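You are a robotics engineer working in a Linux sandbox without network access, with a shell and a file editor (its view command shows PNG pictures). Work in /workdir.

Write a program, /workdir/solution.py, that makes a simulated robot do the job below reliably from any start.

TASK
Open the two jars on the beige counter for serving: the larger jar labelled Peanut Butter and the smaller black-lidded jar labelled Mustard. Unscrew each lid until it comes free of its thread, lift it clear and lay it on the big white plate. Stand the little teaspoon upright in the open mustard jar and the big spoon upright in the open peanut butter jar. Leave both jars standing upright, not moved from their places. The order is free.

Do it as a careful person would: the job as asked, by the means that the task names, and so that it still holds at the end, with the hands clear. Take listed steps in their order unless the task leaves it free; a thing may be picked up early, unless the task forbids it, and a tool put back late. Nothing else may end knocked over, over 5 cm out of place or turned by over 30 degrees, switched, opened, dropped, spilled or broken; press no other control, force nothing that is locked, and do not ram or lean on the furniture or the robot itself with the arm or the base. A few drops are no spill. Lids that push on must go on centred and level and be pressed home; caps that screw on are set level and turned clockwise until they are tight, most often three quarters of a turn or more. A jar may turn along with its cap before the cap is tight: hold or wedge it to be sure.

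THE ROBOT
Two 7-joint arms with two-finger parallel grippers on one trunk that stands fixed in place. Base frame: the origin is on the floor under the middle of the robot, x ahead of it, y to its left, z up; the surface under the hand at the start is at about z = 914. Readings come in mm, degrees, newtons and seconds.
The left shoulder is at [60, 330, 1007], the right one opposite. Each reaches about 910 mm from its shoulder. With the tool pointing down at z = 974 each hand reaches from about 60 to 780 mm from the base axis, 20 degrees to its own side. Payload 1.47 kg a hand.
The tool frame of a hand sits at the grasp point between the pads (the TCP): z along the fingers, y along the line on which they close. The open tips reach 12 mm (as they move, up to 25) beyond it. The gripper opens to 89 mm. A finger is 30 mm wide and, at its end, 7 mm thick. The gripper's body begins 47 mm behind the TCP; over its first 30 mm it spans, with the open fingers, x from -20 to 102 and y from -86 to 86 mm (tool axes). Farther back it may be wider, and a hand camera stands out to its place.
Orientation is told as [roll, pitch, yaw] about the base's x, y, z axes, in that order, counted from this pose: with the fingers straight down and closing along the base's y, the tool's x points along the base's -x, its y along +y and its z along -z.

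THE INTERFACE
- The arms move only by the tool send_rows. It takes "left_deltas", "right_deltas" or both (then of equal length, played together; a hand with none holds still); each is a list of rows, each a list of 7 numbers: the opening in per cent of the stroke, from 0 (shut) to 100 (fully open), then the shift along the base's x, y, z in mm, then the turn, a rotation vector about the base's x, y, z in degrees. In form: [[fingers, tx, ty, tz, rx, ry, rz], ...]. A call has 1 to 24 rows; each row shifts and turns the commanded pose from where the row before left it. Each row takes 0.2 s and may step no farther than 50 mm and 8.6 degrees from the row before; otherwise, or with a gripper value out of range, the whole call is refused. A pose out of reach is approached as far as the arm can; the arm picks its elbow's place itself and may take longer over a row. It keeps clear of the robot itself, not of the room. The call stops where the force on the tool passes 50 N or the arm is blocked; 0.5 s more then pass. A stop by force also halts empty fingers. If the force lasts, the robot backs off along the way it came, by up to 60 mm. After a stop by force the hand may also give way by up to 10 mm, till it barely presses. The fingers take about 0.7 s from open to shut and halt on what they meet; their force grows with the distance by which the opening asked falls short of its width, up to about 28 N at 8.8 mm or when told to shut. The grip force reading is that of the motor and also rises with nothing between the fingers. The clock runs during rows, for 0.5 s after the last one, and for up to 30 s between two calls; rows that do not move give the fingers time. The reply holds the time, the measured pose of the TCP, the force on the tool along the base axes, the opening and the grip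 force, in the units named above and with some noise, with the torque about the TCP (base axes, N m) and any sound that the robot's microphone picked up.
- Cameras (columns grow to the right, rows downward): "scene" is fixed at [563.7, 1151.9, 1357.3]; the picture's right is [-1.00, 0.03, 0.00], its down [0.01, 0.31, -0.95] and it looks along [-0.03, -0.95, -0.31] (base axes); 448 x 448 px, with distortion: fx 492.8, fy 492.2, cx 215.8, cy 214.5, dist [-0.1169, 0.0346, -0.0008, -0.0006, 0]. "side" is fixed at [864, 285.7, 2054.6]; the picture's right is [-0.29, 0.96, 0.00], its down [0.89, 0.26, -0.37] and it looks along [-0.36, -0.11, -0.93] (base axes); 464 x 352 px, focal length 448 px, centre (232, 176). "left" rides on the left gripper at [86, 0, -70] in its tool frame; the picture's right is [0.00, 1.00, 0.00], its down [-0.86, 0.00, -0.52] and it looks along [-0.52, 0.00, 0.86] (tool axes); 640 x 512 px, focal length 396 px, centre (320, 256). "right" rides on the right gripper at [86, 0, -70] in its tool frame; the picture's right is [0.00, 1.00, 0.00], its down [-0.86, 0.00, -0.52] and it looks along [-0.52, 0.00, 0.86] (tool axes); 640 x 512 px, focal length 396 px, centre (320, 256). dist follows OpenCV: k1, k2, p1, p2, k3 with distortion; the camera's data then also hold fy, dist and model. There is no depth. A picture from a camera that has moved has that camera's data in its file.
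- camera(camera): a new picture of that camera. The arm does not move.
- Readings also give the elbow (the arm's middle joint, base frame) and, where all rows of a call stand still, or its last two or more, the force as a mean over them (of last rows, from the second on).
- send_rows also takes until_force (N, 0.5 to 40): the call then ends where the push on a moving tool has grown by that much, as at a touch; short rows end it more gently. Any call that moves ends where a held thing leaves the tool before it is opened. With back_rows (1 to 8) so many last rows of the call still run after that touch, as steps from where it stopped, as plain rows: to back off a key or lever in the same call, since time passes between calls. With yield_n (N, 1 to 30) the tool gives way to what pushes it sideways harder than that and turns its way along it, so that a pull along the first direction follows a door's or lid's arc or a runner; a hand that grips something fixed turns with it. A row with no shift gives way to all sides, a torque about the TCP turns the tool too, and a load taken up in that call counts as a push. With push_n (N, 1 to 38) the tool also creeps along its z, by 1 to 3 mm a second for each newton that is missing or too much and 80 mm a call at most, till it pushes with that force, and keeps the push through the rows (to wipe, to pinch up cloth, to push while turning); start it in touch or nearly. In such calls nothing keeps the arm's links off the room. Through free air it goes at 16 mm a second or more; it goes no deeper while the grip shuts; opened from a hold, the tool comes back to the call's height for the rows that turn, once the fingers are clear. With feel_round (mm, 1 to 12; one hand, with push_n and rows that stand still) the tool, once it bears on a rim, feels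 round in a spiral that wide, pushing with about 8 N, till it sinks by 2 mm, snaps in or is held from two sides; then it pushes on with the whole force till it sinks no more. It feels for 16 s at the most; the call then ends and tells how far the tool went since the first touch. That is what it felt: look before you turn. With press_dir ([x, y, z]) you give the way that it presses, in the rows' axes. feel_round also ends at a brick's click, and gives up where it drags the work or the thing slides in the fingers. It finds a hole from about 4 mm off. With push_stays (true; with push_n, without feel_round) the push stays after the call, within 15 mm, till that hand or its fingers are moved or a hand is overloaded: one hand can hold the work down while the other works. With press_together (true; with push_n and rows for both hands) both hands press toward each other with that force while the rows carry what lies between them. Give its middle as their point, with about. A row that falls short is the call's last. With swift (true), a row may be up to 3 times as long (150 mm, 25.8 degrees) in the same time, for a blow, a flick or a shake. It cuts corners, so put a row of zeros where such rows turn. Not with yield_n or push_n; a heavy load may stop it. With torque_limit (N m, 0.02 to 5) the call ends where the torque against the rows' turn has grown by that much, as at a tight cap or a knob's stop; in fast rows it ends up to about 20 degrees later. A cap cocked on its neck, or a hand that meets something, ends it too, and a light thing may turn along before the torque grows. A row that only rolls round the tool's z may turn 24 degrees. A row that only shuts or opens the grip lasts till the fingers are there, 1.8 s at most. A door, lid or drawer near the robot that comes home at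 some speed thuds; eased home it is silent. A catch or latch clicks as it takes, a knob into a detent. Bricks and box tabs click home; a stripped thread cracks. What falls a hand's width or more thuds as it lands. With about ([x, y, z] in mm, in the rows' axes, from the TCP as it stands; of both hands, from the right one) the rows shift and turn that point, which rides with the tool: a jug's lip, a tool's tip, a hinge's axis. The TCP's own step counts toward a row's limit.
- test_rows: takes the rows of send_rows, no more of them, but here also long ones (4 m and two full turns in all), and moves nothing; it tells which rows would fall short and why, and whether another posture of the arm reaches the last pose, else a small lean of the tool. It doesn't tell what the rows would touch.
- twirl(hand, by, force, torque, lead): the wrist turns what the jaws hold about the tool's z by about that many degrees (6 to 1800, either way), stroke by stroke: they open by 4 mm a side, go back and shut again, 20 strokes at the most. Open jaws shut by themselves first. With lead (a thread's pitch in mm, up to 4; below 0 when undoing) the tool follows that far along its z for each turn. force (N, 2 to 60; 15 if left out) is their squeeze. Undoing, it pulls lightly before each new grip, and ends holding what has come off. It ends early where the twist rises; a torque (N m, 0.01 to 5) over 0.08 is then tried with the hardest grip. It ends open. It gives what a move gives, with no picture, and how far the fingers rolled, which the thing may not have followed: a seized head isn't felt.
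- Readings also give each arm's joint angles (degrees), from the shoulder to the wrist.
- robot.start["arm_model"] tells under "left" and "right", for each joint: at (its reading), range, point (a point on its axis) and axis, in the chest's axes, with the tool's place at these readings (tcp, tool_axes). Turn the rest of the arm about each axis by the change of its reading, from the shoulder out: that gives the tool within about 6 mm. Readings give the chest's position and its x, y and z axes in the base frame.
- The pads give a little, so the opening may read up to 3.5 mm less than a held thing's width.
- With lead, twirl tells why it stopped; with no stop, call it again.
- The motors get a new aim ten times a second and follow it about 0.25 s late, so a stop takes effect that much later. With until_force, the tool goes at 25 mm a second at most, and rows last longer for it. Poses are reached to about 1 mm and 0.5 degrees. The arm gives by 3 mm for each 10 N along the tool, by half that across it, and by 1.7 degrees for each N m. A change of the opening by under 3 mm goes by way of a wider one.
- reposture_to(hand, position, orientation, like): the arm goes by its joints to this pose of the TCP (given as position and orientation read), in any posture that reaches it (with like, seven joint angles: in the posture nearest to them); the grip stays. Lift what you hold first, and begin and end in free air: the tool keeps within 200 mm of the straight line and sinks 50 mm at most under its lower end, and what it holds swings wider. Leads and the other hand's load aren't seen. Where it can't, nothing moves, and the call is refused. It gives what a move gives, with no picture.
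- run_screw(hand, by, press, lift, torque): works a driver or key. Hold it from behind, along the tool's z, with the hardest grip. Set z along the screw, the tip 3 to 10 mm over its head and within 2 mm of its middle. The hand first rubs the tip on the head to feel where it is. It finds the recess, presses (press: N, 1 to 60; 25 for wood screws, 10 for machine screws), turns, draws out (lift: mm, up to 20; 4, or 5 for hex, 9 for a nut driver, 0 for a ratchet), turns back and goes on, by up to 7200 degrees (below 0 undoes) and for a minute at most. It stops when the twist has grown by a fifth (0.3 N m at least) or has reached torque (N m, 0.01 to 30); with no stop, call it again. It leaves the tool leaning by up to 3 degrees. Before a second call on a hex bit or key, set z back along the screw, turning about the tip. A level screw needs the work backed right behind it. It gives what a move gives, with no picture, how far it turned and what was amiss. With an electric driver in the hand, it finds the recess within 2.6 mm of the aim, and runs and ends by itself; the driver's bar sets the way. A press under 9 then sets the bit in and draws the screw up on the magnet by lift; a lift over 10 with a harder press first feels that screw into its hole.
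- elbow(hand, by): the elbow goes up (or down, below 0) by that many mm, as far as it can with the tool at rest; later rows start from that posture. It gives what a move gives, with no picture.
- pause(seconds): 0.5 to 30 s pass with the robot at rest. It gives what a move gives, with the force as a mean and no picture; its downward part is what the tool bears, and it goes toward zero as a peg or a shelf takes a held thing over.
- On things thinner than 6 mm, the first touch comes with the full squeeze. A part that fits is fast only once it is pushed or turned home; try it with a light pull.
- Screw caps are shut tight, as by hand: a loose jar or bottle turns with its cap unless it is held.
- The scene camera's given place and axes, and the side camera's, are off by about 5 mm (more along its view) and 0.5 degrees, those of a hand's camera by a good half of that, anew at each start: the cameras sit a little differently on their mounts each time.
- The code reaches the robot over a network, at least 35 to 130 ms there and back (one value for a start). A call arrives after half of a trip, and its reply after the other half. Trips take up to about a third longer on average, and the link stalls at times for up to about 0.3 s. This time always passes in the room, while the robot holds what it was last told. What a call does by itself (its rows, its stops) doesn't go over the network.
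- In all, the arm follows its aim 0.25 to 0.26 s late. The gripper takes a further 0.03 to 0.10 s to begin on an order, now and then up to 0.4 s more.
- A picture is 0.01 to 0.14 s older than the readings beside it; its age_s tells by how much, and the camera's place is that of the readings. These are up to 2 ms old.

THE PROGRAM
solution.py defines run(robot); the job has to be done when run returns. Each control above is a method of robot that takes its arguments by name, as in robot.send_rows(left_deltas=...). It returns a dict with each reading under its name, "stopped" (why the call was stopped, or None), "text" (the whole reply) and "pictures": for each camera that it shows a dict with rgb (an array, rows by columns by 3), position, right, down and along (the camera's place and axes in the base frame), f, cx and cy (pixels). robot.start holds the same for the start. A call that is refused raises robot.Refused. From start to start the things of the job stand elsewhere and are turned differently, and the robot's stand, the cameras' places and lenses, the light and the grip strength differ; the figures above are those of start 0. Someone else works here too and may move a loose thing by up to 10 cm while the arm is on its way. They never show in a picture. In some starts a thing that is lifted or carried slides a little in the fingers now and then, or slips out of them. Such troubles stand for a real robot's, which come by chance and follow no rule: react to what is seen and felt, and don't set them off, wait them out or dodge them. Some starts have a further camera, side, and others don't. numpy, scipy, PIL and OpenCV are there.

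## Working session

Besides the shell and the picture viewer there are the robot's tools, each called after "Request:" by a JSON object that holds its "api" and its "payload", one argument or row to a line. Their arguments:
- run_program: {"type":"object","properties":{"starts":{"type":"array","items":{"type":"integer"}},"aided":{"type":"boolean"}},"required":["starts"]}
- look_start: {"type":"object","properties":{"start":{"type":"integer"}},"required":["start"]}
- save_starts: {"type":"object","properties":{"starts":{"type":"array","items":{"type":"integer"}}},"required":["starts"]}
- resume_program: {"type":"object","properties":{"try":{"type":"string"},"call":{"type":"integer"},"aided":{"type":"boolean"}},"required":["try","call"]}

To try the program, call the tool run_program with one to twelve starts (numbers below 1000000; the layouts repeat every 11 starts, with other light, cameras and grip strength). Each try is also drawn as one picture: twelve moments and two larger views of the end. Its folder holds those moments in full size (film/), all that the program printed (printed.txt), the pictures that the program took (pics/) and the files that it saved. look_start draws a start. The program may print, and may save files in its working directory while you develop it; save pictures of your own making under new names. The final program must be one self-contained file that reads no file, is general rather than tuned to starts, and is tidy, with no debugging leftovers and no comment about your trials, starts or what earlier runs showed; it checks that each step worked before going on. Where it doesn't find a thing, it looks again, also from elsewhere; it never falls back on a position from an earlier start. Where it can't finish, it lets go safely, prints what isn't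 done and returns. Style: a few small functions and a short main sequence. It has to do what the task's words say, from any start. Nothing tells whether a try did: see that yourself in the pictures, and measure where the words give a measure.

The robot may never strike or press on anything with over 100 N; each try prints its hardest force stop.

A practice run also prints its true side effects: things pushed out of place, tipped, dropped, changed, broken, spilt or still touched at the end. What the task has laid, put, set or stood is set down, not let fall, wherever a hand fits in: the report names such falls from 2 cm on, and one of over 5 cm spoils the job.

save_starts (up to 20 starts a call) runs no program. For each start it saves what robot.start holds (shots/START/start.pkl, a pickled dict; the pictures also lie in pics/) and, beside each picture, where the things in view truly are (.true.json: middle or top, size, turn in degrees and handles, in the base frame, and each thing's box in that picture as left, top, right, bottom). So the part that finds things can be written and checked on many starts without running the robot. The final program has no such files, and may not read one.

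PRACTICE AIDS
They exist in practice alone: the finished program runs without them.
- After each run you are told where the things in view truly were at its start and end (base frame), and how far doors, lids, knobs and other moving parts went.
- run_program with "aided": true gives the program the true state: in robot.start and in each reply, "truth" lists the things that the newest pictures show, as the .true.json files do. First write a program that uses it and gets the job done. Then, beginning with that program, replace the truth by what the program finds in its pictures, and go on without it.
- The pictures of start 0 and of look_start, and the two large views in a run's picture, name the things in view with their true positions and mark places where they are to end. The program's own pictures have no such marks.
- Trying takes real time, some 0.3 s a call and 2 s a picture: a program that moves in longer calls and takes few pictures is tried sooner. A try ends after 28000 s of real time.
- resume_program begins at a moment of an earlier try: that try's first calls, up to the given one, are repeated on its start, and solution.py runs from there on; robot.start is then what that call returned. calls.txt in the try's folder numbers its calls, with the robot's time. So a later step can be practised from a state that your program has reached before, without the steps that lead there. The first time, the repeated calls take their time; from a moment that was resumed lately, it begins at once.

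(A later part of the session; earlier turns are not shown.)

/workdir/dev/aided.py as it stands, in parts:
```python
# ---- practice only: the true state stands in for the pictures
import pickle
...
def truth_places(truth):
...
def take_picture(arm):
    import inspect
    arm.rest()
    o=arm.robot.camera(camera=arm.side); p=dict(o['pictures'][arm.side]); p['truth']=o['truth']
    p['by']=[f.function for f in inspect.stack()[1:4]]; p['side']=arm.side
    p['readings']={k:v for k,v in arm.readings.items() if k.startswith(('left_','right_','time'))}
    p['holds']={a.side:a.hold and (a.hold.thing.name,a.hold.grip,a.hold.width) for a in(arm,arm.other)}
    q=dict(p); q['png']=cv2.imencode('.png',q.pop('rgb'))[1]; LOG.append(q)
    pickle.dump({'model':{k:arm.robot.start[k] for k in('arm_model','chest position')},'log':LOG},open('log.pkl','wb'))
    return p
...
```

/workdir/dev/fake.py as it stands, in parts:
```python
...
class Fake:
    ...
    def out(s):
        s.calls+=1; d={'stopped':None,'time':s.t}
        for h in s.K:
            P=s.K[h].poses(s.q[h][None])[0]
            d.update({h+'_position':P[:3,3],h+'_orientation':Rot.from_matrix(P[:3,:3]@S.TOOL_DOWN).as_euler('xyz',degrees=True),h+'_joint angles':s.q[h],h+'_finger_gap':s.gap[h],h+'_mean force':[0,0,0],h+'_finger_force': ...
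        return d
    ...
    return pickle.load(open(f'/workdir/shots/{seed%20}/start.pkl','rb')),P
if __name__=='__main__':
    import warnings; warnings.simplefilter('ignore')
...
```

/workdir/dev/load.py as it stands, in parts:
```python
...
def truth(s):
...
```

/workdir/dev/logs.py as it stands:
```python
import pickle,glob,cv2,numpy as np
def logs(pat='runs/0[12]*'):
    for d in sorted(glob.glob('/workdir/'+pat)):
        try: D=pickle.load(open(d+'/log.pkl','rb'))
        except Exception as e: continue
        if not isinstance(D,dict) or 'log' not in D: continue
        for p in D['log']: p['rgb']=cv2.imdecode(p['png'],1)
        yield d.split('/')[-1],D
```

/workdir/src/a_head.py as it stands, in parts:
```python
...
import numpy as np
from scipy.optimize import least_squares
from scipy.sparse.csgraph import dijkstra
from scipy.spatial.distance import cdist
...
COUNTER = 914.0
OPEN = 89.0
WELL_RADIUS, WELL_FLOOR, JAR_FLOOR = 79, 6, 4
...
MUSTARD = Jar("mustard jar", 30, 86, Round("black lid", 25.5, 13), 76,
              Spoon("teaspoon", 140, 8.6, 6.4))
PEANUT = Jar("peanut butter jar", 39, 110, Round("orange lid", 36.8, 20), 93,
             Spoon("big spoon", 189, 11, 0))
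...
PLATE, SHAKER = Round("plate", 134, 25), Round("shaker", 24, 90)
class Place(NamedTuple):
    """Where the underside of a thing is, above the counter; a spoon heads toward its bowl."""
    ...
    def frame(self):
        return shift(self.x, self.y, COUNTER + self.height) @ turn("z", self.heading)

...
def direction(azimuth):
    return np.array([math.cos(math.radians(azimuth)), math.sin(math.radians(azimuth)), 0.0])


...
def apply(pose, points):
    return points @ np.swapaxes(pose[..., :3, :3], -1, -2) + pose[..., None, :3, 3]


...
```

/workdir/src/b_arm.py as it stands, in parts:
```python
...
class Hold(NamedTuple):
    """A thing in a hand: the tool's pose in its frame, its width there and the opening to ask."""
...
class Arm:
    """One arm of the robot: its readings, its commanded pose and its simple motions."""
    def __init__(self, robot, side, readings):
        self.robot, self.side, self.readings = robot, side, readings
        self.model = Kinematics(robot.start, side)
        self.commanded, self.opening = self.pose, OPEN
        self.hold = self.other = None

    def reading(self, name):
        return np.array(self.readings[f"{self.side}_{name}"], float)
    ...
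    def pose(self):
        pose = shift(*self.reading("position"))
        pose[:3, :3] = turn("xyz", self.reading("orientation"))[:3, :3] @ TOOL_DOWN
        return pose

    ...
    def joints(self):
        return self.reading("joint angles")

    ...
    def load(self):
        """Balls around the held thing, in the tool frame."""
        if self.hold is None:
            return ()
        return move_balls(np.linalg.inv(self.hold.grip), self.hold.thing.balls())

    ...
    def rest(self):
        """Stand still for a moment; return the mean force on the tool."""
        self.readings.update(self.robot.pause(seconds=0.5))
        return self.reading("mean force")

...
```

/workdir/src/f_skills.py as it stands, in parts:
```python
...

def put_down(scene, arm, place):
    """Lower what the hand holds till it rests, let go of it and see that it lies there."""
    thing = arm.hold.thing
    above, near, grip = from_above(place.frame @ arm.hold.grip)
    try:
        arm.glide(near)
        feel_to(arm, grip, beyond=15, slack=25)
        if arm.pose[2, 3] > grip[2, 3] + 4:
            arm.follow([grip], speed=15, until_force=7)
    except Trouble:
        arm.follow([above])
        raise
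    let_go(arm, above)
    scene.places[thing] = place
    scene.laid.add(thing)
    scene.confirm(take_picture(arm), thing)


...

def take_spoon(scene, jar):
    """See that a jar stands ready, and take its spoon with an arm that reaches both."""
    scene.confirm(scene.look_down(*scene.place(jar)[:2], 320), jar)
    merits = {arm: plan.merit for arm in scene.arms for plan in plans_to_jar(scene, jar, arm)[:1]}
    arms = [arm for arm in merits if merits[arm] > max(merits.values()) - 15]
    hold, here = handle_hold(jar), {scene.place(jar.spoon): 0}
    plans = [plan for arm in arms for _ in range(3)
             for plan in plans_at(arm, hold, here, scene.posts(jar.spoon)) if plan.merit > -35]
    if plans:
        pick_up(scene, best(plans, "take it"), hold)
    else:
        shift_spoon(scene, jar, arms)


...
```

View /tmp/m.png

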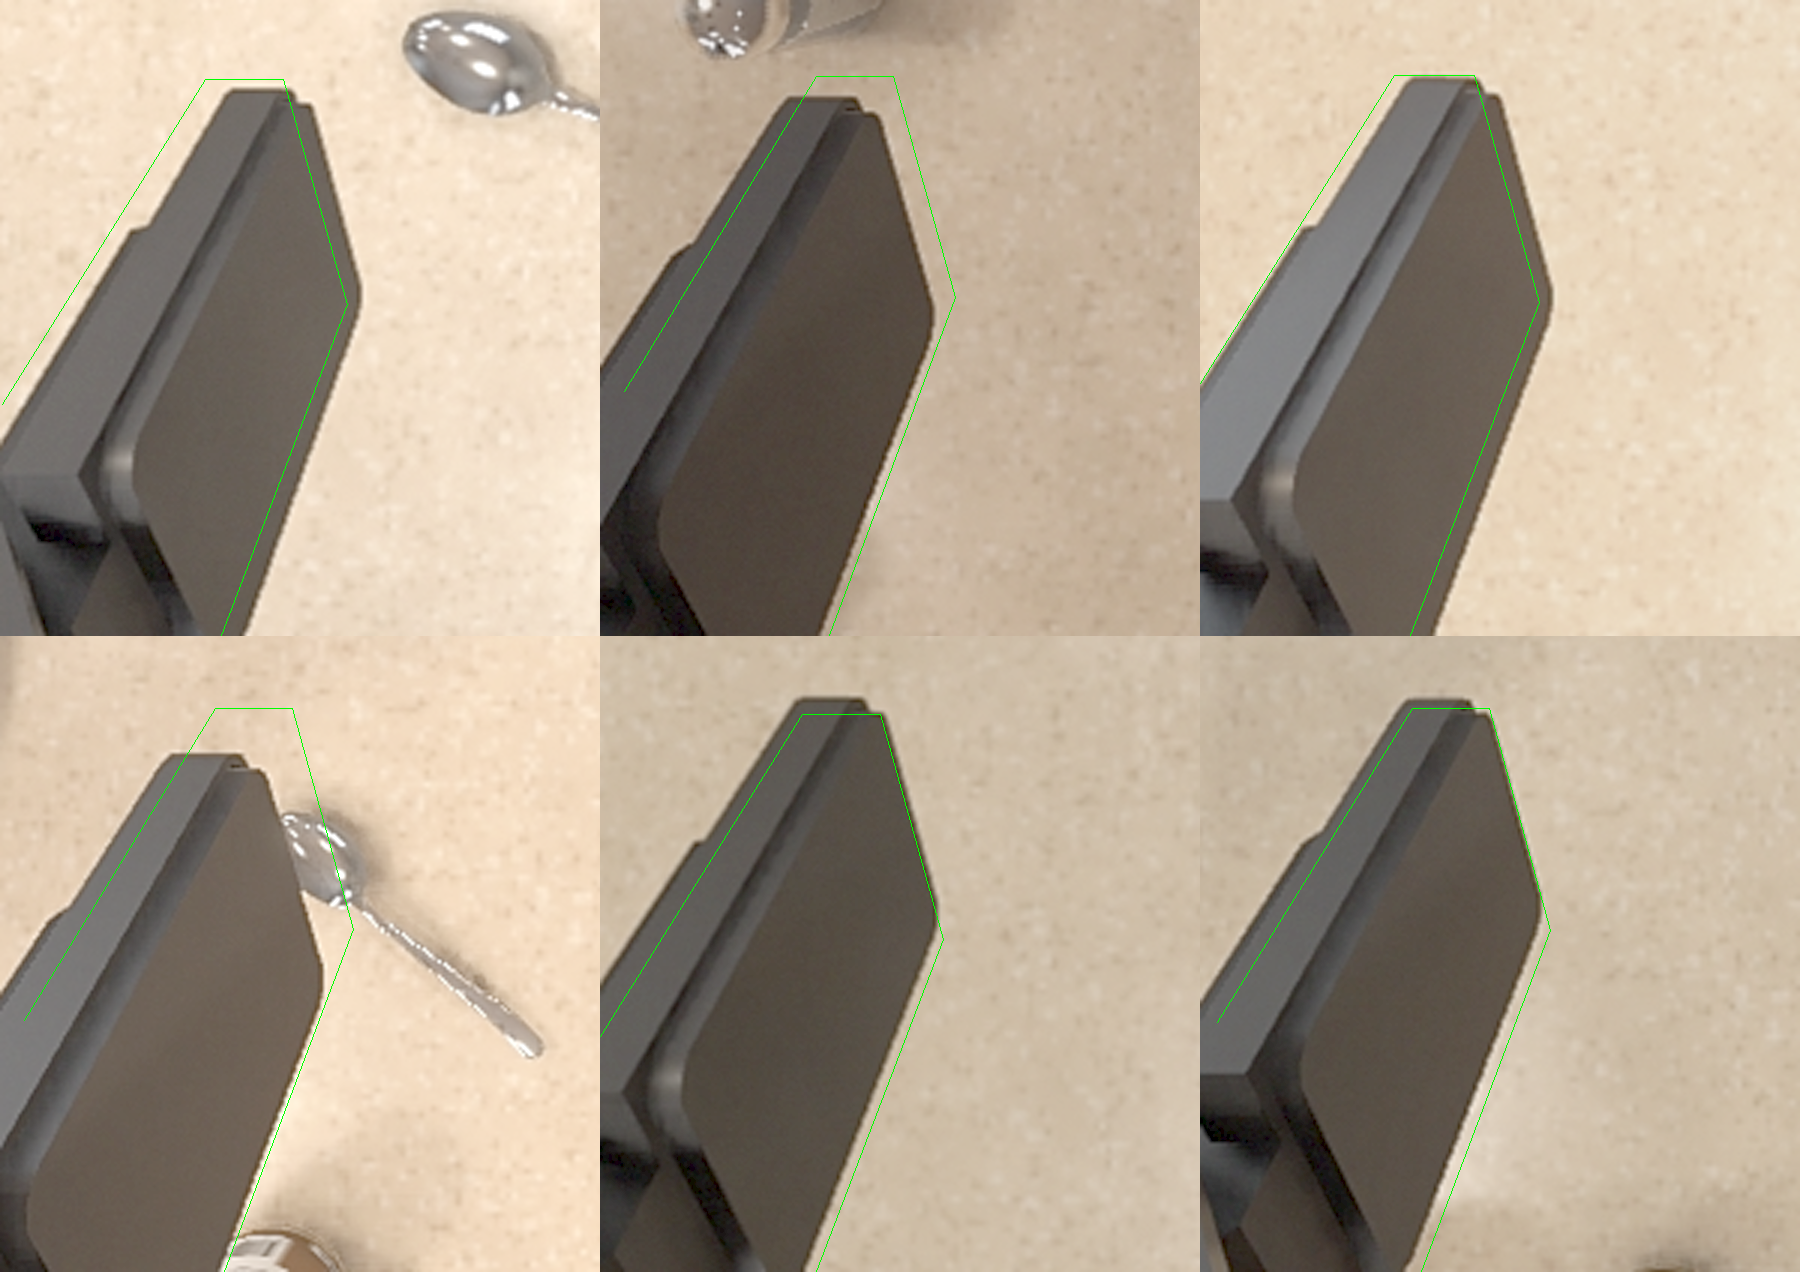

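```bash
cd /workdir; cat > src/d_see.py <<'E'
# ---------------------------------------------------------------- seeing

# Outlines of round things: each is the silhouette of some level rings (radius, height).
RINGS = {
    MUSTARD.lid: [[(25.5, 0), (25.5, 12)]],
    PEANUT.lid: [[(36.8, 0), (36.8, 19)]],
    MUSTARD: [[(22, 85)], [(30, 3), (30, 60)]],
    PEANUT: [[(34, 109)], [(39, 3), (39, 85)]],
    PLATE: [[(134, 25)], [(WELL_RADIUS, 7)]],
    SHAKER: [[(21, 2), (17, 78)], [(17, 70)]]}
# One side (along, across, height) of a lying spoon that is 189 long.
SPOON_SIDE = np.array([(-94, 0, 1), (-92, 4.5, 1), (-85, 5.5, 1), (-65, 5.3, 1), (-45, 5, 3),
                       (-30, 4.5, 6), (-15, 3.5, 9), (0, 2.5, 11), (15, 2, 13), (28, 3, 13),
                       (36, 10, 11), (45, 16.5, 10), (58, 19.5, 9), (72, 17.5, 9), (84, 12, 9),
                       (92, 5.5, 9), (94.5, 0, 9)])
# Edges of a fully open finger that stand out in the picture, in the tool frame.
FINGER_EDGES = np.array([[(15, 47.5, 12), (15, 51.5, 12)], [(10, 44.5, 12), (-11, 44.5, 12)],
                         [(-15, 44.5, 8), (-15, 44.5, -18)], [(15, 52.5, 10), (15, 52.5, -4)]])
SURE = 0.3


def grid(*axes):
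    return np.stack(np.meshgrid(*axes, indexing="ij"), -1).reshape(-1, len(axes)).astype(float)


def pieces(corners, count):
    """Cut the lines that join the corners into short pieces (start, end)."""
    points = np.linspace(corners[:-1], corners[1:], count + 1)
    return np.stack([points[:-1], points[1:]], -2).reshape(-1, 2, 3)


class Picture:
    """What a hand's camera sees: its colours, its edges, and how far off the robot is in it."""

    def __init__(self, arm):
        arm.rest()
        shot = arm.robot.camera(camera=arm.side)["pictures"][arm.side]
        self.rgb = np.asarray(shot["rgb"], np.float32)
        self.axes = np.array([shot["right"], shot["down"], shot["along"]])
        self.focal, self.centre = shot["f"], np.array([shot["cx"], shot["cy"]])
        self.position = np.array(shot["position"], float)
        self.robot_at = np.full(self.rgb.shape[:2], np.inf)
        self.blurred = {}
        logarithm = cv2.GaussianBlur(np.log(self.rgb + 12), (0, 0), 0.9)
        down, right = np.gradient(logarithm, axis=(0, 1))
        doubled = ((right + 1j * down) ** 2).mean(2)
        self.edges = doubled / (np.abs(doubled) + 0.03 ** 2)
        if arm.gap > OPEN - 1 and arm.camera_fit[1] < 0.6:
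            arm.camera_fit = max(arm.camera_fit, self.fit_to_fingers(arm.pose), key=lambda fit: fit[1])
        self.position += arm.pose[:3, :3] @ arm.camera_fit[0]
        self.mask_robot(arm)

    def fit_to_fingers(self, pose):
        """How far the camera sits off its nominal place on the hand, and how sure that is."""
        lines = np.vstack([pieces(edge * (1, side, 1), 8) for edge in FINGER_EDGES for side in (-1, 1)])

        def score(offsets, step):
            seen = self.alignment(apply(pose, lines - offsets[:, None, None]), 4 * step)
            return np.nan_to_num(seen).mean(1)

        return refine(score, grid(*[range(-7, 8)] * 3), (1, 1, 1), 1)

    def mask_robot(self, arm):
        balls = [each.model.balls(each.joints[None], each.gap, each.load) for each in (arm, arm.other)]
        centres = (np.vstack([centres[0] for centres, _ in balls]) - self.position) @ self.axes.T
        radii = np.concatenate([radii for _, radii in balls]) + 2
        rows, columns = self.robot_at.shape
        pixels = grid(range(2, rows, 4), range(2, columns, 4))[:, ::-1]
        rays = np.column_stack([(pixels - self.centre) / self.focal, np.ones(len(pixels))])
        rays /= np.linalg.norm(rays, axis=1, keepdims=True)
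        tangents = (centres ** 2).sum(1) - radii ** 2
        hit = (rays @ centres.T > np.sqrt(np.abs(tangents))) & (tangents > 0)
        depths = np.where(hit, centres[:, 2], np.inf).min(1)
        self.robot_at = depths.reshape(rows // 4, -1).repeat(4, 0).repeat(4, 1)

    def project(self, points):
        """Pixels (column, row) and depths of points."""
        local = (points - self.position) @ self.axes.T
        depths = np.maximum(local[..., 2:], 1)
        return local[..., :2] / depths * self.focal + self.centre, depths[..., 0]

    def sample(self, image, points):
        """Values of an image where the points show in it, NaN where they are out of sight."""
        pixels, depths = self.project(points)
        inside = np.clip(pixels, 0, np.array(image.shape[1::-1]) - 1)
        where = np.rint(inside[..., 1]).astype(int), np.rint(inside[..., 0]).astype(int)
        in_sight = (inside == pixels).all(-1) & (depths < self.robot_at[where])
        return np.where(in_sight, image[where], np.nan)

    def alignment(self, lines, blur):
        """For short lines (..., 2, 3), from -1 to 1: how clearly an edge runs along each."""
        if blur not in self.blurred:
            self.blurred[blur] = gaussian_filter(self.edges, blur)
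        ends = self.project(lines)[0]
        run = (ends[..., 1, :] - ends[..., 0, :]) @ (1, 1j) + 1e-9
        return -(self.sample(self.blurred[blur], lines.mean(-2)) * run.conj() / run).real

    def colour_of(self, lid):
        """Image that is 1 where the colour is that of a lid."""
        red, green, blue = np.moveaxis(self.rgb, 2, 0)
        if lid == MUSTARD.lid:
            return red < 0.35 * np.percentile(red, 70)
        return (blue < 0.5 * red) & (green < 0.85 * red) & (red > 0.85 * np.percentile(red, 70))


def refine(score, candidates, scales, step):
    """The best of the candidates, improved in ever smaller steps, with its score."""
    moves = np.unique(grid(*[range(-2, 3)] * len(scales)) * scales, axis=0)
    chunks = np.array_split(candidates, 1 + len(candidates) // 2000)
    winner = candidates[np.argmax(np.concatenate([score(chunk, step) for chunk in chunks]))]
    while step > 0.3:
        step /= 2
        scores = score(winner + moves * step, step)
        winner = winner + moves[np.argmax(scores)] * step
    return winner, scores.max()


def placed(points, places):
    """Points (..., 3) of a thing, for each of its places (x, y, height, heading)."""
    x, y, height, heading = places.T.reshape(4, -1, *[1] * (points.ndim - 1))
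    flat = (points[..., 0] + 1j * points[..., 1]) * np.exp(1j * np.radians(heading)) + x + 1j * y
    return np.stack([flat.real, flat.imag, COUNTER + height + points[..., 2]], -1)


def outline(thing, places, camera):
    """Short lines along the outline that a thing at each of the places shows to a camera."""
    if isinstance(thing, Spoon):
        sides = [pieces(SPOON_SIDE * (1, side, 1), 1) for side in (-1, 1)]
        return placed(np.vstack(sides) * thing.length / 189, places)
    circle = pieces(np.array([direction(azimuth) for azimuth in range(0, 361, 12)]), 1)
    toward = (camera[:2] - places[:, :2]) @ circle.mean(1)[:, :2].T
    below = camera[2] - COUNTER - places[:, 2, None, None]
    lines = []
    for rings in map(np.array, RINGS[thing]):
        outermost = rings[np.argmax((rings[:, 0] - toward[..., None]) / (below - rings[:, 1]), 2)]
        lines.append(circle * outermost[..., :1, None] + outermost[..., 1:, None] * (0, 0, 1))
    return np.concatenate(lines, 1) + placed(np.zeros((1, 1, 3)), places)


def overall(views):
    """Mean of values (picture, candidate, point) that are in sight; too few count against it."""
    seen = np.isfinite(views).sum(0)
    means = np.nansum(views, 0) / np.maximum(seen, 1)
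    return means.sum(1) / np.maximum((seen > 0).sum(1), 0.6 * seen.shape[1])


def likeness(pictures, thing, places, step):
    """How well the pictures agree with a thing being at each of the places."""
    views = []
    for picture in pictures:
        blur = round(0.6 * step * picture.focal / (picture.position[2] - COUNTER), 1)
        views.append(picture.alignment(outline(thing, places, picture.position), blur))
    return overall(views)


def find(pictures, thing, candidates):
    scales = (1, 1, 0, 1 if isinstance(thing, Spoon) else 0)
    place, score = refine(lambda places, step: likeness(pictures, thing, places, step),
                          candidates, scales, 3)
    return Place(*place.tolist()), score


E
python - <<'E'
import re
p='/workdir/src/a_head.py'; s=open(p).read()
s=s.replace("from scipy.optimize import least_squares\n","from scipy.ndimage import gaussian_filter\n"); open(p,'w').write(s)
p='/workdir/src/b_arm.py'; s=open(p).read()
s=s.replace("        self.hold = self.other = None\n","        self.hold = self.other = None\n        self.camera_fit = np.zeros(3), 0.0\n"); open(p,'w').write(s)
E
cat > dev/pv.py <<'E'
# offline perception harness
import sys,time; sys.path.insert(0,'/workdir/dev')
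from logs import *
from load import load
S=load('d')
ns=dict(S.__dict__); exec(open('/workdir/dev/aided.py').read(),ns); truth_places=ns['truth_places']
THINGS={t.name:t for j in S.JARS for t in(j,j.lid,j.spoon)}; THINGS.update(plate=S.PLATE,shaker=S.SHAKER)
class Rob:
    def __init__(s,D): s.start=D['model']; s.p=None
    def camera(s,camera): return {'pictures':{camera:s.p}}
    def pause(s,seconds): return {}
class Run:
    def __init__(s,D):
        s.D=D; s.rob=Rob(D); s.rd=dict(D['log'][0]['readings'])
        s.arms={k:S.Arm(s.rob,k,s.rd) for k in('left','right')}
        s.arms['left'].other=s.arms['right']; s.arms['right'].other=s.arms['left']
    def pic(s,i):
        p=s.D['log'][i]; s.rob.p=p; s.rd.update(p['readings'])
        for k,h in p['holds'].items(): s.arms[k].hold=h and S.Hold(THINGS[h[0]],h[1],h[2])
        P=S.Picture(s.arms[p['side']]); P.truth=truth_places(p['truth']); P.raw=p; return P
def draw(P,items,gamma=.7):
    im=(255*(P.rgb[...,::-1]/255.)**gamma).astype(np.uint8).copy()
    m=np.isfinite(P.robot_at); im[m]=im[m]*.7+np.array([60,0,0])
    for th,pl,col in items:
        L=S.outline(th,np.array([pl],float),P.position)[0]
        for a in P.project(L)[0]:
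            if np.abs(a).max()<3000: cv2.line(im,tuple((a[0]*16).round().astype(int)),tuple(((a[0]*.4+a[1]*.6)*16).round().astype(int)),col,1,cv2.LINE_AA,4)
    return im
def sheet(ims,c,path='/tmp/m.png'):
    while len(ims)%c: ims.append(ims[0]*0)
    cv2.imwrite(path,np.vstack([np.hstack(ims[i:i+c]) for i in range(0,len(ims),c)]))
E
cat > dev/p1.py <<'E'
from pv import *
for name,D in logs('runs/024*'):
    R=Run(D)
    for i in range(4):
        t=time.time(); P=R.pic(i); a=R.arms[P.raw['side']]
        print(name,i,a.side,a.camera_fit[0].round(2),round(a.camera_fit[1],2),round(time.time()-t,2))
E
cd dev; python p1.py
```

```text
024_start0 0 left [ 4.5  0.  -4. ] 0.88 0.65
024_start0 1 right [-1.75 -0.25  4.75] 0.89 0.56
024_start0 2 left [ 4.5  0.  -4. ] 0.88 0.08
024_start0 3 right [-1.75 -0.25  4.75] 0.89 0.07
024_start1 0 left [-0.75 -2.5   1.25] 0.89 0.52
024_start1 1 right [-2.75 -1.    8.5 ] 0.79 0.5
024_start1 2 left [-0.75 -2.5   1.25] 0.89 0.08
024_start1 3 right [-2.75 -1.    8.5 ] 0.79 0.07
024_start10 0 left [ 1.75 -0.75 -1.75] 0.88 0.57
024_start10 1 right [ 0.25  0.   -2.25] 0.9 0.54
024_start10 2 left [ 1.75 -0.75 -1.75] 0.88 0.09
024_start10 3 right [ 0.25  0.   -2.25] 0.9 0.08
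024_start2 0 left [-0.5  0.5 -1.5] 0.87 0.55
024_start2 1 right [ 1.75  2.   -3.75] 0.9 0.55
024_start2 2 left [-0.5  0.5 -1.5] 0.87 0.08
024_start2 3 right [ 1.75  2.   -3.75] 0.9 0.08
024_start3 0 left [2.   0.5  3.75] 0.87 0.51
024_start3 1 right [-3.25  1.5   4.  ] 0.85 0.53
024_start3 2 left [2.   0.5  3.75] 0.87 0.08
024_start3 3 right [-3.25  1.5   4.  ] 0.85 0.07
024_start4 0 left [ 1.5  -2.25 -0.5 ] 0.9 0.56
024_start4 1 right [ 3.    1.75 -3.  ] 0.9 0.54
024_start4 2 left [ 1.5  -2.25 -0.5 ] 0.9 0.08
024_start4 3 right [ 3.    1.75 -3.  ] 0.9 0.07
024_start5 0 left [ 3.5   3.25 -1.25] 0.88 0.56
024_start5 1 right [1.25 0.   2.  ] 0.84 0.56
024_start5 2 left [ 3.5   3.25 -1.25] 0.88 0.07
024_start5 3 right [1.25 0.   2.  ] 0.84 0.07
024_start6 0 left [1.75 1.   1.5 ] 0.9 0.56
024_start6 1 right [-3.75  1.    1.25] 0.88 0.54
024_start6 2 left [1.75 1.   1.5 ] 0.9 0.07
024_start6 3 right [-3.75  1.    1.25] 0.88 0.07
024_start7 0 left [ 1.5   0.25 -4.25] 0.89 0.58
024_start7 1 right [-4.5  -0.5  -2.75] 0.89 0.55
024_start7 2 left [ 1.5   0.25 -4.25] 0.89 0.08
024_start7 3 right [-4.5  -0.5  -2.75] 0.89 0.08
024_start8 0 left [ 1.5  -2.5   0.75] 0.87 0.53
024_start8 1 right [ 1.5   0.5  -1.75] 0.84 0.5
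024_start8 2 left [ 1.5  -2.5   0.75] 0.87 0.07
024_start8 3 right [ 1.5   0.5  -1.75] 0.84 0.07
024_start9 0 left [ 4.75 -0.75 -2.  ] 0.86 0.49
024_start9 1 right [-5.5 -2.5  5. ] 0.9 0.55
024_start9 2 left [ 4.75 -0.75 -2.  ] 0.86 0.07
024_start9 3 right [-5.5 -2.5  5. ] 0.9 0.08
```

```bash
cd /workdir; sed -i 's/grid(\*\[range(-7, 8)\] \* 3), (1, 1, 1), 1)/grid(range(-10, 11), range(-7, 8), range(-14, 15)), (1, 1, 1), 1)/' src/d_see.py
cat > dev/p2.py <<'E'
from pv import *
import pickle
from collections import defaultdict
res=defaultdict(list)
def target(P):
    by=P.raw['by']; a=P.raw['side']; r=P.raw['readings']; xy=np.array(r[a+'_position'][:2])
    def nearest(ths): 
        ths=[t for t in ths if t in P.truth]
        return min(ths,key=lambda t:np.hypot(*(np.array(P.truth[t][:2])-xy))) if ths else None
    lids=[j.lid for j in S.JARS]; sp=[j.spoon for j in S.JARS]
    if by[0]=='unscrew': return nearest([l for l in lids if l in P.truth and P.truth[l].height>50])
    if by[0]=='lay_lid': return nearest([S.PLATE])
    if by[0] in('put_down','pick_up'): return nearest(lids if 'lay_lid' in by else lids+sp)
    if by[0]=='look_down' and by[1]=='take_spoon':
        xy=P.position[:2]+P.axes[2,:2]*320; return nearest(S.JARS)
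if __name__=='__main__':
  out=[]
  for name,D in logs(sys.argv[1]):
    R=Run(D)
    for i,p in enumerate(D['log']):
        if p['by'][1]=='survey' and i>1: continue
        P=R.pic(i); th=target(P)
        if th is None: continue
        t=P.truth[th]; sp=isinstance(th,S.Spoon)
        c=S.grid(range(-15,16,3),range(-15,16,3),[0],range(-12,13,4) if sp else [0])+t+(1,-1,0,1)
        f,sc=S.find([P],th,c)
        e=np.array(f)-t
        u=S.direction(t.heading)[:2] if sp else -R.arms[p['side']].pose[:2,0]/np.linalg.norm(R.arms[p['side']].pose[:2,0])
        el=np.array([e[:2]@u,e[:2]@(-u[1],u[0]),e[3]*sp])
        key=(th.name,p['by'][0]); res[key].append((*el,sc))
        if np.abs(el).max()>2.5 or sc<.4: print(name,i,key,el.round(1),round(sc,2)); out.append(draw(P,[(th,t,(0,255,0)),(th,f,(255,0,255))])); cv2.putText(out[-1],f'{name} {i}',(3,14),0,.5,(0,0,255))
  for k,v in sorted(res.items()):
    v=np.array(v); print(k,len(v),'mean',v.mean(0).round(2),'std',v.std(0).round(2),'max',np.abs(v[:,:3]).max(0).round(1),'minscore',v[:,3].min().round(2))
  if out: sheet(out[:9],3)
E
cd dev; time python p2.py 'runs/0[23][48]*'
```

```text
024_start0 6 ('black lid', 'unscrew') [-3.9 -0.2  0. ] 0.86
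024_start0 8 ('plate', 'lay_lid') [-2.5  0.2  0. ] 0.5
024_start0 10 ('orange lid', 'unscrew') [-5.3 -1.2  0. ] 0.67
024_start0 11 ('orange lid', 'unscrew') [-3.3  0.4  0. ] 0.74
024_start0 14 ('mustard jar', 'look_down') [2.8 0.5 0. ] 0.55
024_start0 18 ('big spoon', 'pick_up') [ 3.  -0.6  0.1] 0.67
024_start1 6 ('black lid', 'unscrew') [-3.7 -0.4  0. ] 0.82
024_start1 10 ('orange lid', 'unscrew') [-4.8  0.9  0. ] 0.64
024_start1 11 ('orange lid', 'unscrew') [-3.6  0.1  0. ] 0.71
024_start1 12 ('plate', 'lay_lid') [-1.1 -1.1  0. ] 0.35
024_start1 13 ('orange lid', 'put_down') [-3.1 -1.6  0. ] 0.52
024_start1 14 ('mustard jar', 'look_down') [ 2.  -2.6  0. ] 0.54
024_start1 15 ('teaspoon', 'pick_up') [ 5.  -0.4  0.8] 0.7
024_start1 18 ('big spoon', 'pick_up') [ 2.1 -3.3 -1.1] 0.52
024_start10 7 ('black lid', 'unscrew') [-2.7  1.   0. ] 0.9
024_start10 9 ('black lid', 'put_down') [-1.3  3.2  0. ] 0.69
024_start10 12 ('plate', 'lay_lid') [-2.7  1.9  0. ] 0.54
024_start10 14 ('mustard jar', 'look_down') [-3.6  2.7  0. ] 0.55
024_start10 22 ('mustard jar', 'look_down') [-5.3 -1.3  0. ] 0.57
024_start10 25 ('mustard jar', 'look_down') [-5.9  0.3  0. ] 0.56
024_start10 26 ('teaspoon', 'pick_up') [ 2.9 -0.5  0.4] 0.73
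024_start10 29 ('big spoon', 'pick_up') [2.7 1.  1. ] 0.67
024_start2 6 ('black lid', 'unscrew') [-4.1  0.1  0. ] 0.84
024_start2 7 ('black lid', 'unscrew') [-3.1 -1.8  0. ] 0.84
024_start2 12 ('plate', 'lay_lid') [-0.6 -1.7  0. ] 0.38
024_start2 14 ('mustard jar', 'look_down') [-3.4 -2.   0. ] 0.54
024_start2 17 ('peanut butter jar', 'look_down') [-1.4 -3.3  0. ] 0.48
024_start3 7 ('black lid', 'unscrew') [-3.6 -1.7  0. ] 0.88
024_start3 8 ('plate', 'lay_lid') [-3.3 -1.3  0. ] 0.36
024_start3 10 ('orange lid', 'unscrew') [-3.7 -1.4  0. ] 0.67
024_start3 13 ('orange lid', 'put_down') [-2.6  0.6  0. ] 0.58
024_start3 14 ('mustard jar', 'look_down') [ 2.9 -2.6  0. ] 0.55
024_start3 15 ('teaspoon', 'pick_up') [ 4.6 -0.3  0.1] 0.68
024_start3 18 ('big spoon', 'pick_up') [ 4.5 -1.6  0.2] 0.73
024_start4 7 ('black lid', 'unscrew') [-2.5 -0.2  0. ] 0.9
024_start4 9 ('black lid', 'put_down') [-2.5  0.1  0. ] 0.75
024_start4 14 ('mustard jar', 'look_down') [ 2.6 -3.7  0. ] 0.53
024_start4 15 ('teaspoon', 'pick_up') [-2.9 -0.4  1. ] 0.64
024_start4 18 ('big spoon', 'pick_up') [-2.8 -0.7 -0.9] 0.67
024_start5 6 ('black lid', 'unscrew') [-5.8 -0.3  0. ] 0.86
024_start5 7 ('black lid', 'unscrew') [-4.9 -2.   0. ] 0.86
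024_start5 8 ('plate', 'lay_lid') [-3.2 -0.8  0. ] 0.46
024_start5 10 ('orange lid', 'unscrew') [-3.8  1.4  0. ] 0.67
024_start5 11 ('orange lid', 'unscrew') [-3.6 -0.   0. ] 0.8
024_start5 13 ('orange lid', 'put_down') [-3.1  1.   0. ] 0.56
024_start5 14 ('mustard jar', 'look_down') [-0.6  3.   0. ] 0.56
024_start5 22 ('mustard jar', 'look_down') [-4.3 -2.8  0. ] 0.6
024_start5 23 ('teaspoon', 'pick_up') [ 5.7 -0.5  0.2] 0.66
024_start5 27 ('big spoon', 'put_down') [ 2.9 -1.3 -1.5] 0.7
024_start5 37 ('big spoon', 'pick_up') [-4.3 -0.9 -0.9] 0.59
024_start5 45 ('big spoon', 'pick_up') [-3.3 -0.9  0.6] 0.63
024_start5 53 ('big spoon', 'pick_up') [-11.4   0.3   0.4] 0.66
024_start6 6 ('black lid', 'unscrew') [-4.   0.4  0. ] 0.87
024_start6 7 ('black lid', 'unscrew') [-3.  -1.4  0. ] 0.87
024_start6 10 ('orange lid', 'unscrew') [-4.6  2.5  0. ] 0.61
024_start6 11 ('orange lid', 'unscrew') [-5.1  2.   0. ] 0.7
024_start6 12 ('plate', 'lay_lid') [-3.5 -1.7  0. ] 0.31
024_start6 14 ('mustard jar', 'look_down') [-1.2 -3.5  0. ] 0.52
024_start6 15 ('teaspoon', 'pick_up') [ 3.2 -1.4  0.4] 0.67
024_start6 18 ('big spoon', 'pick_up') [ 5.9 -0.5 -0.3] 0.6
024_start7 6 ('black lid', 'unscrew') [-3.3 -0.5  0. ] 0.83
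024_start7 7 ('black lid', 'unscrew') [-2.7  0.8  0. ] 0.84
024_start7 11 ('orange lid', 'unscrew') [-2.7  0.8  0. ] 0.77
024_start7 14 ('mustard jar', 'look_down') [-3.3 -2.2  0. ] 0.55
024_start7 15 ('teaspoon', 'pick_up') [3.6 0.4 0.4] 0.71
024_start7 22 ('mustard jar', 'look_down') [-3.1 -2.7  0. ] 0.56
024_start7 23 ('teaspoon', 'pick_up') [ 3.8 -0.2  0.1] 0.62
024_start8 6 ('black lid', 'unscrew') [-3.2  0.4  0. ] 0.86
024_start8 7 ('black lid', 'unscrew') [-3.  -0.1  0. ] 0.89
024_start8 10 ('orange lid', 'unscrew') [-2.8 -0.1  0. ] 0.64
024_start8 14 ('mustard jar', 'look_down') [0.1 2.9 0. ] 0.53
024_start8 23 ('teaspoon', 'pick_up') [ 2.7 -0.2 -0.5] 0.75
024_start8 26 ('big spoon', 'pick_up') [ 3.7 -0.2 -0.1] 0.62
024_start9 11 ('orange lid', 'unscrew') [-4.4  1.   0. ] 0.66
024_start9 12 ('plate', 'lay_lid') [-1.1 -1.8  0. ] 0.28
024_start9 13 ('orange lid', 'put_down') [-3.  -1.4  0. ] 0.56
024_start9 15 ('teaspoon', 'pick_up') [ 3.4 -0.1 -0.1] 0.67
024_start9 23 ('teaspoon', 'pick_up') [4.5 0.9 0.8] 0.62
024_start9 31 ('teaspoon', 'pick_up') [3.1 0.8 1. ] 0.66
038_start0 6 ('black lid', 'unscrew') [-4.6  0.   0. ] 0.84
038_start0 7 ('black lid', 'unscrew') [-4.5 -0.1  0. ] 0.89
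038_start0 8 ('plate', 'lay_lid') [-2.7  0.4  0. ] 0.51
038_start0 10 ('orange lid', 'unscrew') [-5.3 -1.2  0. ] 0.67
038_start0 11 ('orange lid', 'unscrew') [-4.9 -1.1  0. ] 0.75
038_start0 12 ('plate', 'lay_lid') [-2.7 -1.8  0. ] 0.41
038_start0 13 ('orange lid', 'put_down') [-3.6 -1.9  0. ] 0.59
038_start0 14 ('mustard jar', 'look_down') [0.5 3.3 0. ] 0.54
038_start0 15 ('teaspoon', 'pick_up') [2.9 0.  0.1] 0.71
038_start1 6 ('black lid', 'unscrew') [-3.6  0.7  0. ] 0.83
038_start1 10 ('orange lid', 'unscrew') [-4.4  1.4  0. ] 0.64
038_start1 11 ('orange lid', 'unscrew') [-4.7  1.3  0. ] 0.79
038_start1 12 ('plate', 'lay_lid') [-1.4  0.3  0. ] 0.37
038_start1 13 ('orange lid', 'put_down') [-3.5 -0.9  0. ] 0.56
038_start1 15 ('teaspoon', 'pick_up') [3.9 1.3 0.6] 0.73
038_start1 18 ('big spoon', 'pick_up') [ 3.6 -0.1  1. ] 0.58
038_start1 26 ('big spoon', 'pick_up') [-0.9 -2.  -3.8] 0.58
038_start1 34 ('big spoon', 'pick_up') [-1.5 -2.  -3.4] 0.65
038_start1 42 ('big spoon', 'pick_up') [-1.7 -4.8 -5.6] 0.62
038_start1 50 ('big spoon', 'pick_up') [-3.4 -4.  -4.3] 0.67
038_start1 58 ('big spoon', 'pick_up') [-0.9 -2.2 -3.8] 0.68
038_start1 59 ('big spoon', 'put_down') [-1.6 -4.3 -4.5] 0.71
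038_start1 61 ('big spoon', 'pick_up') [-5.  -1.9 -3.4] 0.69
038_start5 6 ('black lid', 'unscrew') [-4.5 -1.2  0. ] 0.82
038_start5 7 ('black lid', 'unscrew') [-3.8 -1.7  0. ] 0.88
038_start5 8 ('plate', 'lay_lid') [-2.9  1.   0. ] 0.54
038_start5 10 ('orange lid', 'unscrew') [-5.2  1.3  0. ] 0.66
038_start5 11 ('orange lid', 'unscrew') [-4.   1.3  0. ] 0.74
038_start5 14 ('mustard jar', 'look_down') [ 0.9 -2.6  0. ] 0.59
038_start5 15 ('teaspoon', 'pick_up') [ 3.3 -1.   1.2] 0.68
038_start5 22 ('mustard jar', 'look_down') [ 0.3 -3.   0. ] 0.59
038_start5 23 ('teaspoon', 'pick_up') [ 2.5 -0.3  2.1] 0.6
038_start5 30 ('mustard jar', 'look_down') [ 0.9 -4.3  0. ] 0.55
038_start5 31 ('teaspoon', 'pick_up') [-1.9 -1.9 -3. ] 0.56
038_start5 38 ('mustard jar', 'look_down') [ 1.3 -2.6  0. ] 0.61
038_start5 46 ('mustard jar', 'look_down') [-4.3 -1.4  0. ] 0.53
038_start5 48 ('teaspoon', 'put_down') [ 3.  -0.1 -0.5] 0.69
038_start5 49 ('mustard jar', 'look_down') [-4.3 -1.4  0. ] 0.54
038_start5 50 ('teaspoon', 'pick_up') [ 2.9 -0.6  0.2] 0.72
038_start5 58 ('teaspoon', 'pick_up') [-8.3 -1.6  0.8] 0.63
038_start5 65 ('mustard jar', 'look_down') [ 0.8 -2.7  0. ] 0.61
038_start5 66 ('teaspoon', 'pick_up') [-7.1 -0.3  1.2] 0.66
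038_start9 6 ('black lid', 'unscrew') [-3.9 -0.5  0. ] 0.9
038_start9 12 ('plate', 'lay_lid') [-2.  -1.7  0. ] 0.34
038_start9 15 ('teaspoon', 'pick_up') [ 3.5  0.3 -0.7] 0.67
('big spoon', 'pick_up') 29 mean [-0.27 -0.69 -0.77  0.63] std [3.38 1.52 1.81 0.05] max [11.4  4.8  5.6] minscore 0.52
('big spoon', 'put_down') 5 mean [ 1.35 -1.3  -1.46  0.65] std [1.56 1.87 1.78 0.05] max [2.9 4.3 4.5] minscore 0.59
('black lid', 'put_down') 15 mean [-1.55  0.64  0.    0.77] std [0.67 0.97 0.   0.05] max [2.5 3.2 0. ] minscore 0.66
('black lid', 'unscrew') 30 mean [-3.03 -0.56  0.    0.86] std [1.4  0.94 0.   0.03] max [5.8 2.  0. ] minscore 0.81
('mustard jar', 'look_down') 29 mean [-0.63 -1.1   0.    0.56] std [2.68 2.14 0.   0.03] max [5.9 4.3 0. ] minscore 0.52
('orange lid', 'put_down') 15 mean [-2.08 -0.3   0.    0.61] std [1.15 1.06 0.   0.05] max [3.6 2.1 0. ] minscore 0.52
('orange lid', 'unscrew') 30 mean [-3.12  0.36  0.    0.71] std [1.58 0.98 0.   0.08] max [5.3 2.5 0. ] minscore 0.52
('peanut butter jar', 'look_down') 29 mean [-1.04  0.04  0.    0.57] std [0.63 0.82 0.   0.05] max [2.2 3.3 0. ] minscore 0.47
('plate', 'lay_lid') 30 mean [-1.94 -0.13  0.    0.44] std [0.79 1.13 0.   0.07] max [3.5 1.9 0. ] minscore 0.28
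('teaspoon', 'pick_up') 29 mean [ 2.08 -0.31  0.33  0.68] std [3.14 0.7  0.94 0.05] max [8.3 1.9 3. ] minscore 0.56
('teaspoon', 'put_down') 2 mean [ 1.9  -0.46 -0.22  0.7 ] std [1.08 0.39 0.28 0.01] max [3.  0.8 0.5] minscore 0.69
real	1m25.524s
user	1m56.178s
sys	0m0.885s
```

```bash
cd /workdir/dev; cat > p3.py <<'E'
# bundle: per camera, fit 6-dof error from the round things (truth) and compare with the finger fit
from pv import *
from scipy.optimize import least_squares
import pickle
obs=[]
for name,D in logs(sys.argv[1]):
    R=Run(D)
    for i,p in enumerate(D['log']):
        if p['by'][1]=='survey' and i>5: continue
        P=R.pic(i); arm=R.arms[p['side']]
        for th in (S.MUSTARD.lid,S.PEANUT.lid,S.PLATE):
            if th not in P.truth: continue
            t=P.truth[th]
            if arm.hold and arm.hold.thing==th or arm.other.hold: continue
            L=S.outline(th,np.array([t],float),P.position)
            if np.isfinite(P.alignment(L,1.)).mean()<(.6 if th==S.PLATE else .9): continue
            f,sc=S.find([P],th,S.grid(range(-9,10,3),range(-9,10,3),[0],[0])+t)
            if sc>.35: obs.append(dict(run=name,side=p['side'],i=i,th=th.name,t=np.array([t[0],t[1],914+t[2]+th.height*.6]),f=np.array([f[0],f[1],914+t[2]+th.height*.6]),pos=P.position,axes=P.axes,fit=arm.camera_fit[0],pose=arm.pose,sc=sc,by=p['by'][0]))
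pickle.dump(obs,open('/tmp/obs.pkl','wb')); print(len(obs))
E
time python p3.py 'runs/0[23][48]*'
cat > p4.py <<'E'
import pickle,numpy as np
from collections import defaultdict
obs=pickle.load(open('/tmp/obs.pkl','rb'))
g=defaultdict(list)
for o in obs:
    a=o['axes']@(o['t']-o['pos']); b=o['axes']@(o['f']-o['pos'])
    e=(b[:2]/b[2]-a[:2]/a[2])*a[2]
    # without the calibration
    pos0=o['pos']-o['pose'][:3,:3]@o['fit']; c=o['axes']@(o['t']-pos0); e0=(b[:2]/b[2]-c[:2]/c[2])*a[2]
    g[o['th'],o['by']].append((*e,*e0,a[2]))
for k,v in sorted(g.items()): print(k,len(v),np.mean(v,0).round(1),np.std(v,0).round(1))
print(np.mean([o['fit'] for o in obs],0))
E
python p4.py
```

```text
218
('black lid', 'lay_lid') 1 [ -0.3   0.3  -1.1   1.  213. ] [0. 0. 0. 0. 0.]
('black lid', 'look_down') 25 [ -0.6  -0.8  -0.8  -0.9 392.7] [2.1 2.  3.3 3.8 7.3]
('black lid', 'pick_up') 2 [ -1.9  -0.6  -1.8   2.1 288.2] [0.1 0.3 0.1 0.3 3.2]
('black lid', 'put_down') 30 [-3.000e-01 -1.600e+00 -2.000e-01 -5.000e-01  2.209e+02] [0.9 1.1 2.2 1.8 9.1]
('black lid', 'stand_spoon') 1 [-8.000e-01 -2.900e+00 -3.200e+00 -2.000e-01  4.493e+02] [0. 0. 0. 0. 0.]
('black lid', 'unscrew') 31 [-6.000e-01 -3.100e+00 -2.000e-01 -2.400e+00  2.367e+02] [ 1.   1.5  2.2  1.8 68.8]
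('orange lid', 'look_down') 22 [ -0.5  -0.6  -2.1   0.5 354.7] [ 2.3  1.7  4.2  2.4 31.4]
('orange lid', 'put_down') 15 [ -0.3  -2.   -0.5  -0.2 179.2] [ 1.2  1.   1.6  1.6 15.5]
('orange lid', 'stand_spoon') 2 [-1.000e+00  1.000e-01 -1.400e+00  2.000e+00  4.503e+02] [ 0.   1.3  2.3  0.7 55.9]
('orange lid', 'unscrew') 28 [ -0.   -2.7  -0.2  -0.8 176.3] [ 1.2  1.3  1.6  2.1 14.2]
('plate', 'lay_lid') 3 [  1.3  -1.8   1.3  -1.4 216.3] [0.5 0.6 1.  0.7 2.8]
('plate', 'look_down') 26 [ 1.00e-01 -1.10e+00 -3.00e-01 -8.00e-01  4.66e+02] [ 1.1  2.3  2.3  3.4 12.6]
('plate', 'put_down') 25 [ -0.4  -2.1  -0.7  -1.  207. ] [1.1 0.9 1.9 1.7 9.7]
('plate', 'stand_spoon') 3 [-2.000e-01 -2.000e-01  1.000e+00  2.100e+00  4.587e+02] [ 1.2  1.3  4.   0.7 39. ]
('plate', 'unscrew') 4 [ -0.8  -1.9   2.9  -3.3 411.4] [0.7 1.9 1.7 0.8 3.6]
[1.04701835 0.05389908 0.01720183]
real	1m13.683s
user	1m46.673s
sys	0m1.139s
```

```bash
cd /workdir/dev; cat > p4.py <<'E'
import pickle,numpy as np
from collections import defaultdict
from scipy.optimize import least_squares
np.set_printoptions(suppress=True)
obs=[o for o in pickle.load(open('/tmp/obs.pkl','rb'))]
def res(x,obs=obs):
    out=[]
    for o in obs:
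        pos=o['pos']+o['pose'][:3,:3]@x[:3]
        t=o['t']+(0,0,x[5] if o['th']=='black lid' else x[6] if o['th']=='orange lid' else x[7])
        a=o['axes']@(t-pos); b=o['axes']@(o['f']-o['pos'])
        out.append((b[:2]/b[2]-a[:2]/a[2]+x[3:5]/396)*a[2])
    return np.array(out)
for free in ([0,1,2],[0,1,2,3,4],[0,1,2,5,6,7],range(8)):
    free=list(free)
    def full(y): x=np.zeros(8); x[free]=y; return x
    r=least_squares(lambda y:res(full(y)).ravel(),np.zeros(len(free)),loss='soft_l1')
    print(full(r.x).round(2),res(full(r.x)).std(0).round(2))
    if len(free)==3: x=full(r.x)
g=defaultdict(list)
for o,e in zip(obs,res(x)): g[o['th'],o['by']].append(e)
for k,v in sorted(g.items()): print(k,len(v),np.mean(v,0).round(1),np.std(v,0).round(1))
g=defaultdict(list)
for o,e in zip(obs,res(x)): 
    if o['by'] in('unscrew','put_down'): g[o['run'],o['side']].append((o['i'],o['th'][:2],e.round(1).tolist()))
for k,v in list(sorted(g.items()))[:14]: print(k,v)
E
python p4.py
```

```text
[-0.8   0.32 -2.35  0.    0.    0.    0.    0.  ] [1.34 1.71]
[-1.87  0.23 -2.94  0.13 -1.76  0.    0.    0.  ] [1.34 1.62]
[-0.83  0.28 -1.82  0.    0.   -0.41 -1.84 -0.87] [1.33 1.59]
[-1.28  0.23 -2.17  0.08 -0.75 -0.35 -1.52 -0.65] [1.33 1.57]
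('black lid', 'lay_lid') 1 [0.3 2. ] [0. 0.]
('black lid', 'look_down') 25 [-0.5  1.1] [2.1 1.9]
('black lid', 'pick_up') 2 [-1.2  2.1] [0.1 0.3]
('black lid', 'put_down') 30 [0.1 0.5] [0.9 1.2]
('black lid', 'stand_spoon') 1 [-0.9 -1.2] [0. 0.]
('black lid', 'unscrew') 31 [-0.2 -1. ] [1.  1.5]
('orange lid', 'look_down') 22 [0.3 1. ] [2.  1.5]
('orange lid', 'put_down') 15 [-0.  -0.3] [1.2 1.2]
('orange lid', 'stand_spoon') 2 [-0.7  1.8] [0.3 1.1]
('orange lid', 'unscrew') 28 [ 0.3 -1.1] [1.2 1.3]
('plate', 'lay_lid') 3 [1.7 0.3] [0.4 0.6]
('plate', 'look_down') 26 [0.5 0.6] [0.9 2.2]
('plate', 'put_down') 25 [-0.1 -0.1] [1.2 0.9]
('plate', 'stand_spoon') 3 [-0.2  1.4] [1.2 1.3]
('plate', 'unscrew') 4 [ 0.1 -0. ] [0.7 1.4]
('024_start0', 'left') [(6, 'bl', [0.2, -1.9]), (7, 'bl', [0.9, -2.1]), (9, 'bl', [0.5, 0.7]), (9, 'pl', [0.2, 0.1]), (10, 'or', [-1.0, -2.8]), (11, 'or', [0.4, -1.0]), (13, 'bl', [-1.8, -1.2]), (13, 'or', [-1.1, -2.8]), (13, 'pl', [-1.2, 0.8])]
('024_start1', 'left') [(6, 'bl', [-0.1, -1.3]), (7, 'bl', [-1.0, 0.4]), (9, 'bl', [-0.1, 0.9]), (9, 'pl', [-0.7, -0.0]), (10, 'bl', [0.0, 0.0]), (10, 'or', [1.7, -2.5]), (10, 'pl', [-1.1, -0.8]), (11, 'bl', [0.0, 0.1]), (11, 'or', [-1.7, -2.3]), (11, 'pl', [0.3, -0.7]), (13, 'bl', [0.1, -1.7]), (13, 'or', [-1.3, -1.1]), (13, 'pl', [0.2, -0.2])]
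('024_start10', 'left') [(6, 'bl', [-0.4, -0.2]), (7, 'bl', [1.6, -0.4]), (9, 'bl', [0.9, -0.2]), (10, 'or', [-0.2, 0.2]), (11, 'or', [-0.2, 0.2]), (13, 'bl', [0.8, 1.2]), (13, 'or', [0.9, 1.3]), (13, 'pl', [2.2, -1.2])]
('024_start2', 'left') [(6, 'bl', [0.3, -2.0]), (7, 'bl', [-1.5, -0.7]), (9, 'bl', [0.8, 0.4]), (9, 'pl', [-0.2, -0.0])]
('024_start2', 'right') [(10, 'or', [0.3, 2.2]), (11, 'or', [1.8, 0.3]), (13, 'bl', [-0.4, 0.4]), (13, 'or', [0.4, 1.5]), (13, 'pl', [-1.9, 0.8])]
('024_start3', 'left') [(6, 'bl', [-0.4, -1.0]), (7, 'bl', [-1.3, -0.9]), (9, 'bl', [-0.2, 3.2]), (10, 'or', [-1.2, -1.4]), (11, 'or', [-1.6, -0.7]), (13, 'bl', [-2.2, -0.6]), (13, 'or', [0.9, -0.6]), (13, 'pl', [-0.5, -0.4])]
('024_start4', 'left') [(6, 'bl', [-1.7, 0.5]), (9, 'bl', [0.6, -0.3]), (10, 'or', [-0.1, 0.2]), (13, 'bl', [0.3, 1.8]), (13, 'or', [0.5, 1.1]), (13, 'pl', [0.0, -0.4])]
('024_start5', 'left') [(6, 'bl', [-1.1, -1.9]), (7, 'bl', [-1.7, -1.9]), (9, 'bl', [0.2, 0.4]), (9, 'pl', [-0.8, -0.8]), (10, 'or', [1.6, -1.5]), (11, 'or', [0.3, -1.6]), (13, 'bl', [0.6, 0.3]), (13, 'or', [1.8, -0.9]), (13, 'pl', [1.5, 1.0])]
('024_start6', 'left') [(6, 'bl', [0.6, -1.9]), (7, 'bl', [0.7, -3.8]), (9, 'bl', [0.0, 0.2]), (9, 'pl', [1.4, 0.0]), (10, 'or', [3.1, -2.7]), (11, 'or', [0.4, -0.6]), (13, 'bl', [0.3, 0.9]), (13, 'or', [-2.0, -1.1]), (13, 'pl', [-2.0, -1.7])]
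('024_start7', 'left') [(6, 'bl', [0.9, -1.6]), (7, 'bl', [1.9, -3.2]), (9, 'bl', [0.9, 0.0]), (9, 'pl', [-0.6, 0.1]), (10, 'or', [1.1, -0.6]), (11, 'or', [1.1, -0.6]), (13, 'bl', [0.1, 0.8]), (13, 'or', [0.4, -0.1]), (13, 'pl', [-0.5, 0.4])]
('024_start8', 'right') [(6, 'bl', [0.8, -1.1]), (7, 'bl', [0.4, -1.2]), (9, 'bl', [-0.3, 1.0]), (9, 'pl', [1.0, 1.5]), (10, 'or', [-0.1, 0.7]), (13, 'bl', [-0.1, 1.9]), (13, 'or', [0.3, 1.4]), (13, 'pl', [1.3, 1.0])]
('024_start9', 'left') [(10, 'or', [0.2, -0.0]), (11, 'or', [1.1, -1.4]), (13, 'bl', [0.6, -0.0]), (13, 'or', [-1.0, -0.9]), (13, 'pl', [-1.8, -0.9])]
('024_start9', 'right') [(6, 'bl', [-1.2, 3.4]), (7, 'bl', [-1.0, 3.0]), (7, 'pl', [0.4, 2.3]), (9, 'bl', [1.3, 3.5])]
('038_start0', 'left') [(6, 'bl', [-0.3, -2.7]), (7, 'bl', [0.3, -2.4]), (9, 'bl', [0.2, -0.2]), (9, 'pl', [0.9, -0.4]), (10, 'or', [-1.0, -2.8]), (11, 'or', [-0.8, -2.6]), (13, 'bl', [-2.3, -1.5]), (13, 'or', [-1.6, -1.5]), (13, 'pl', [-1.7, -2.1])]
```

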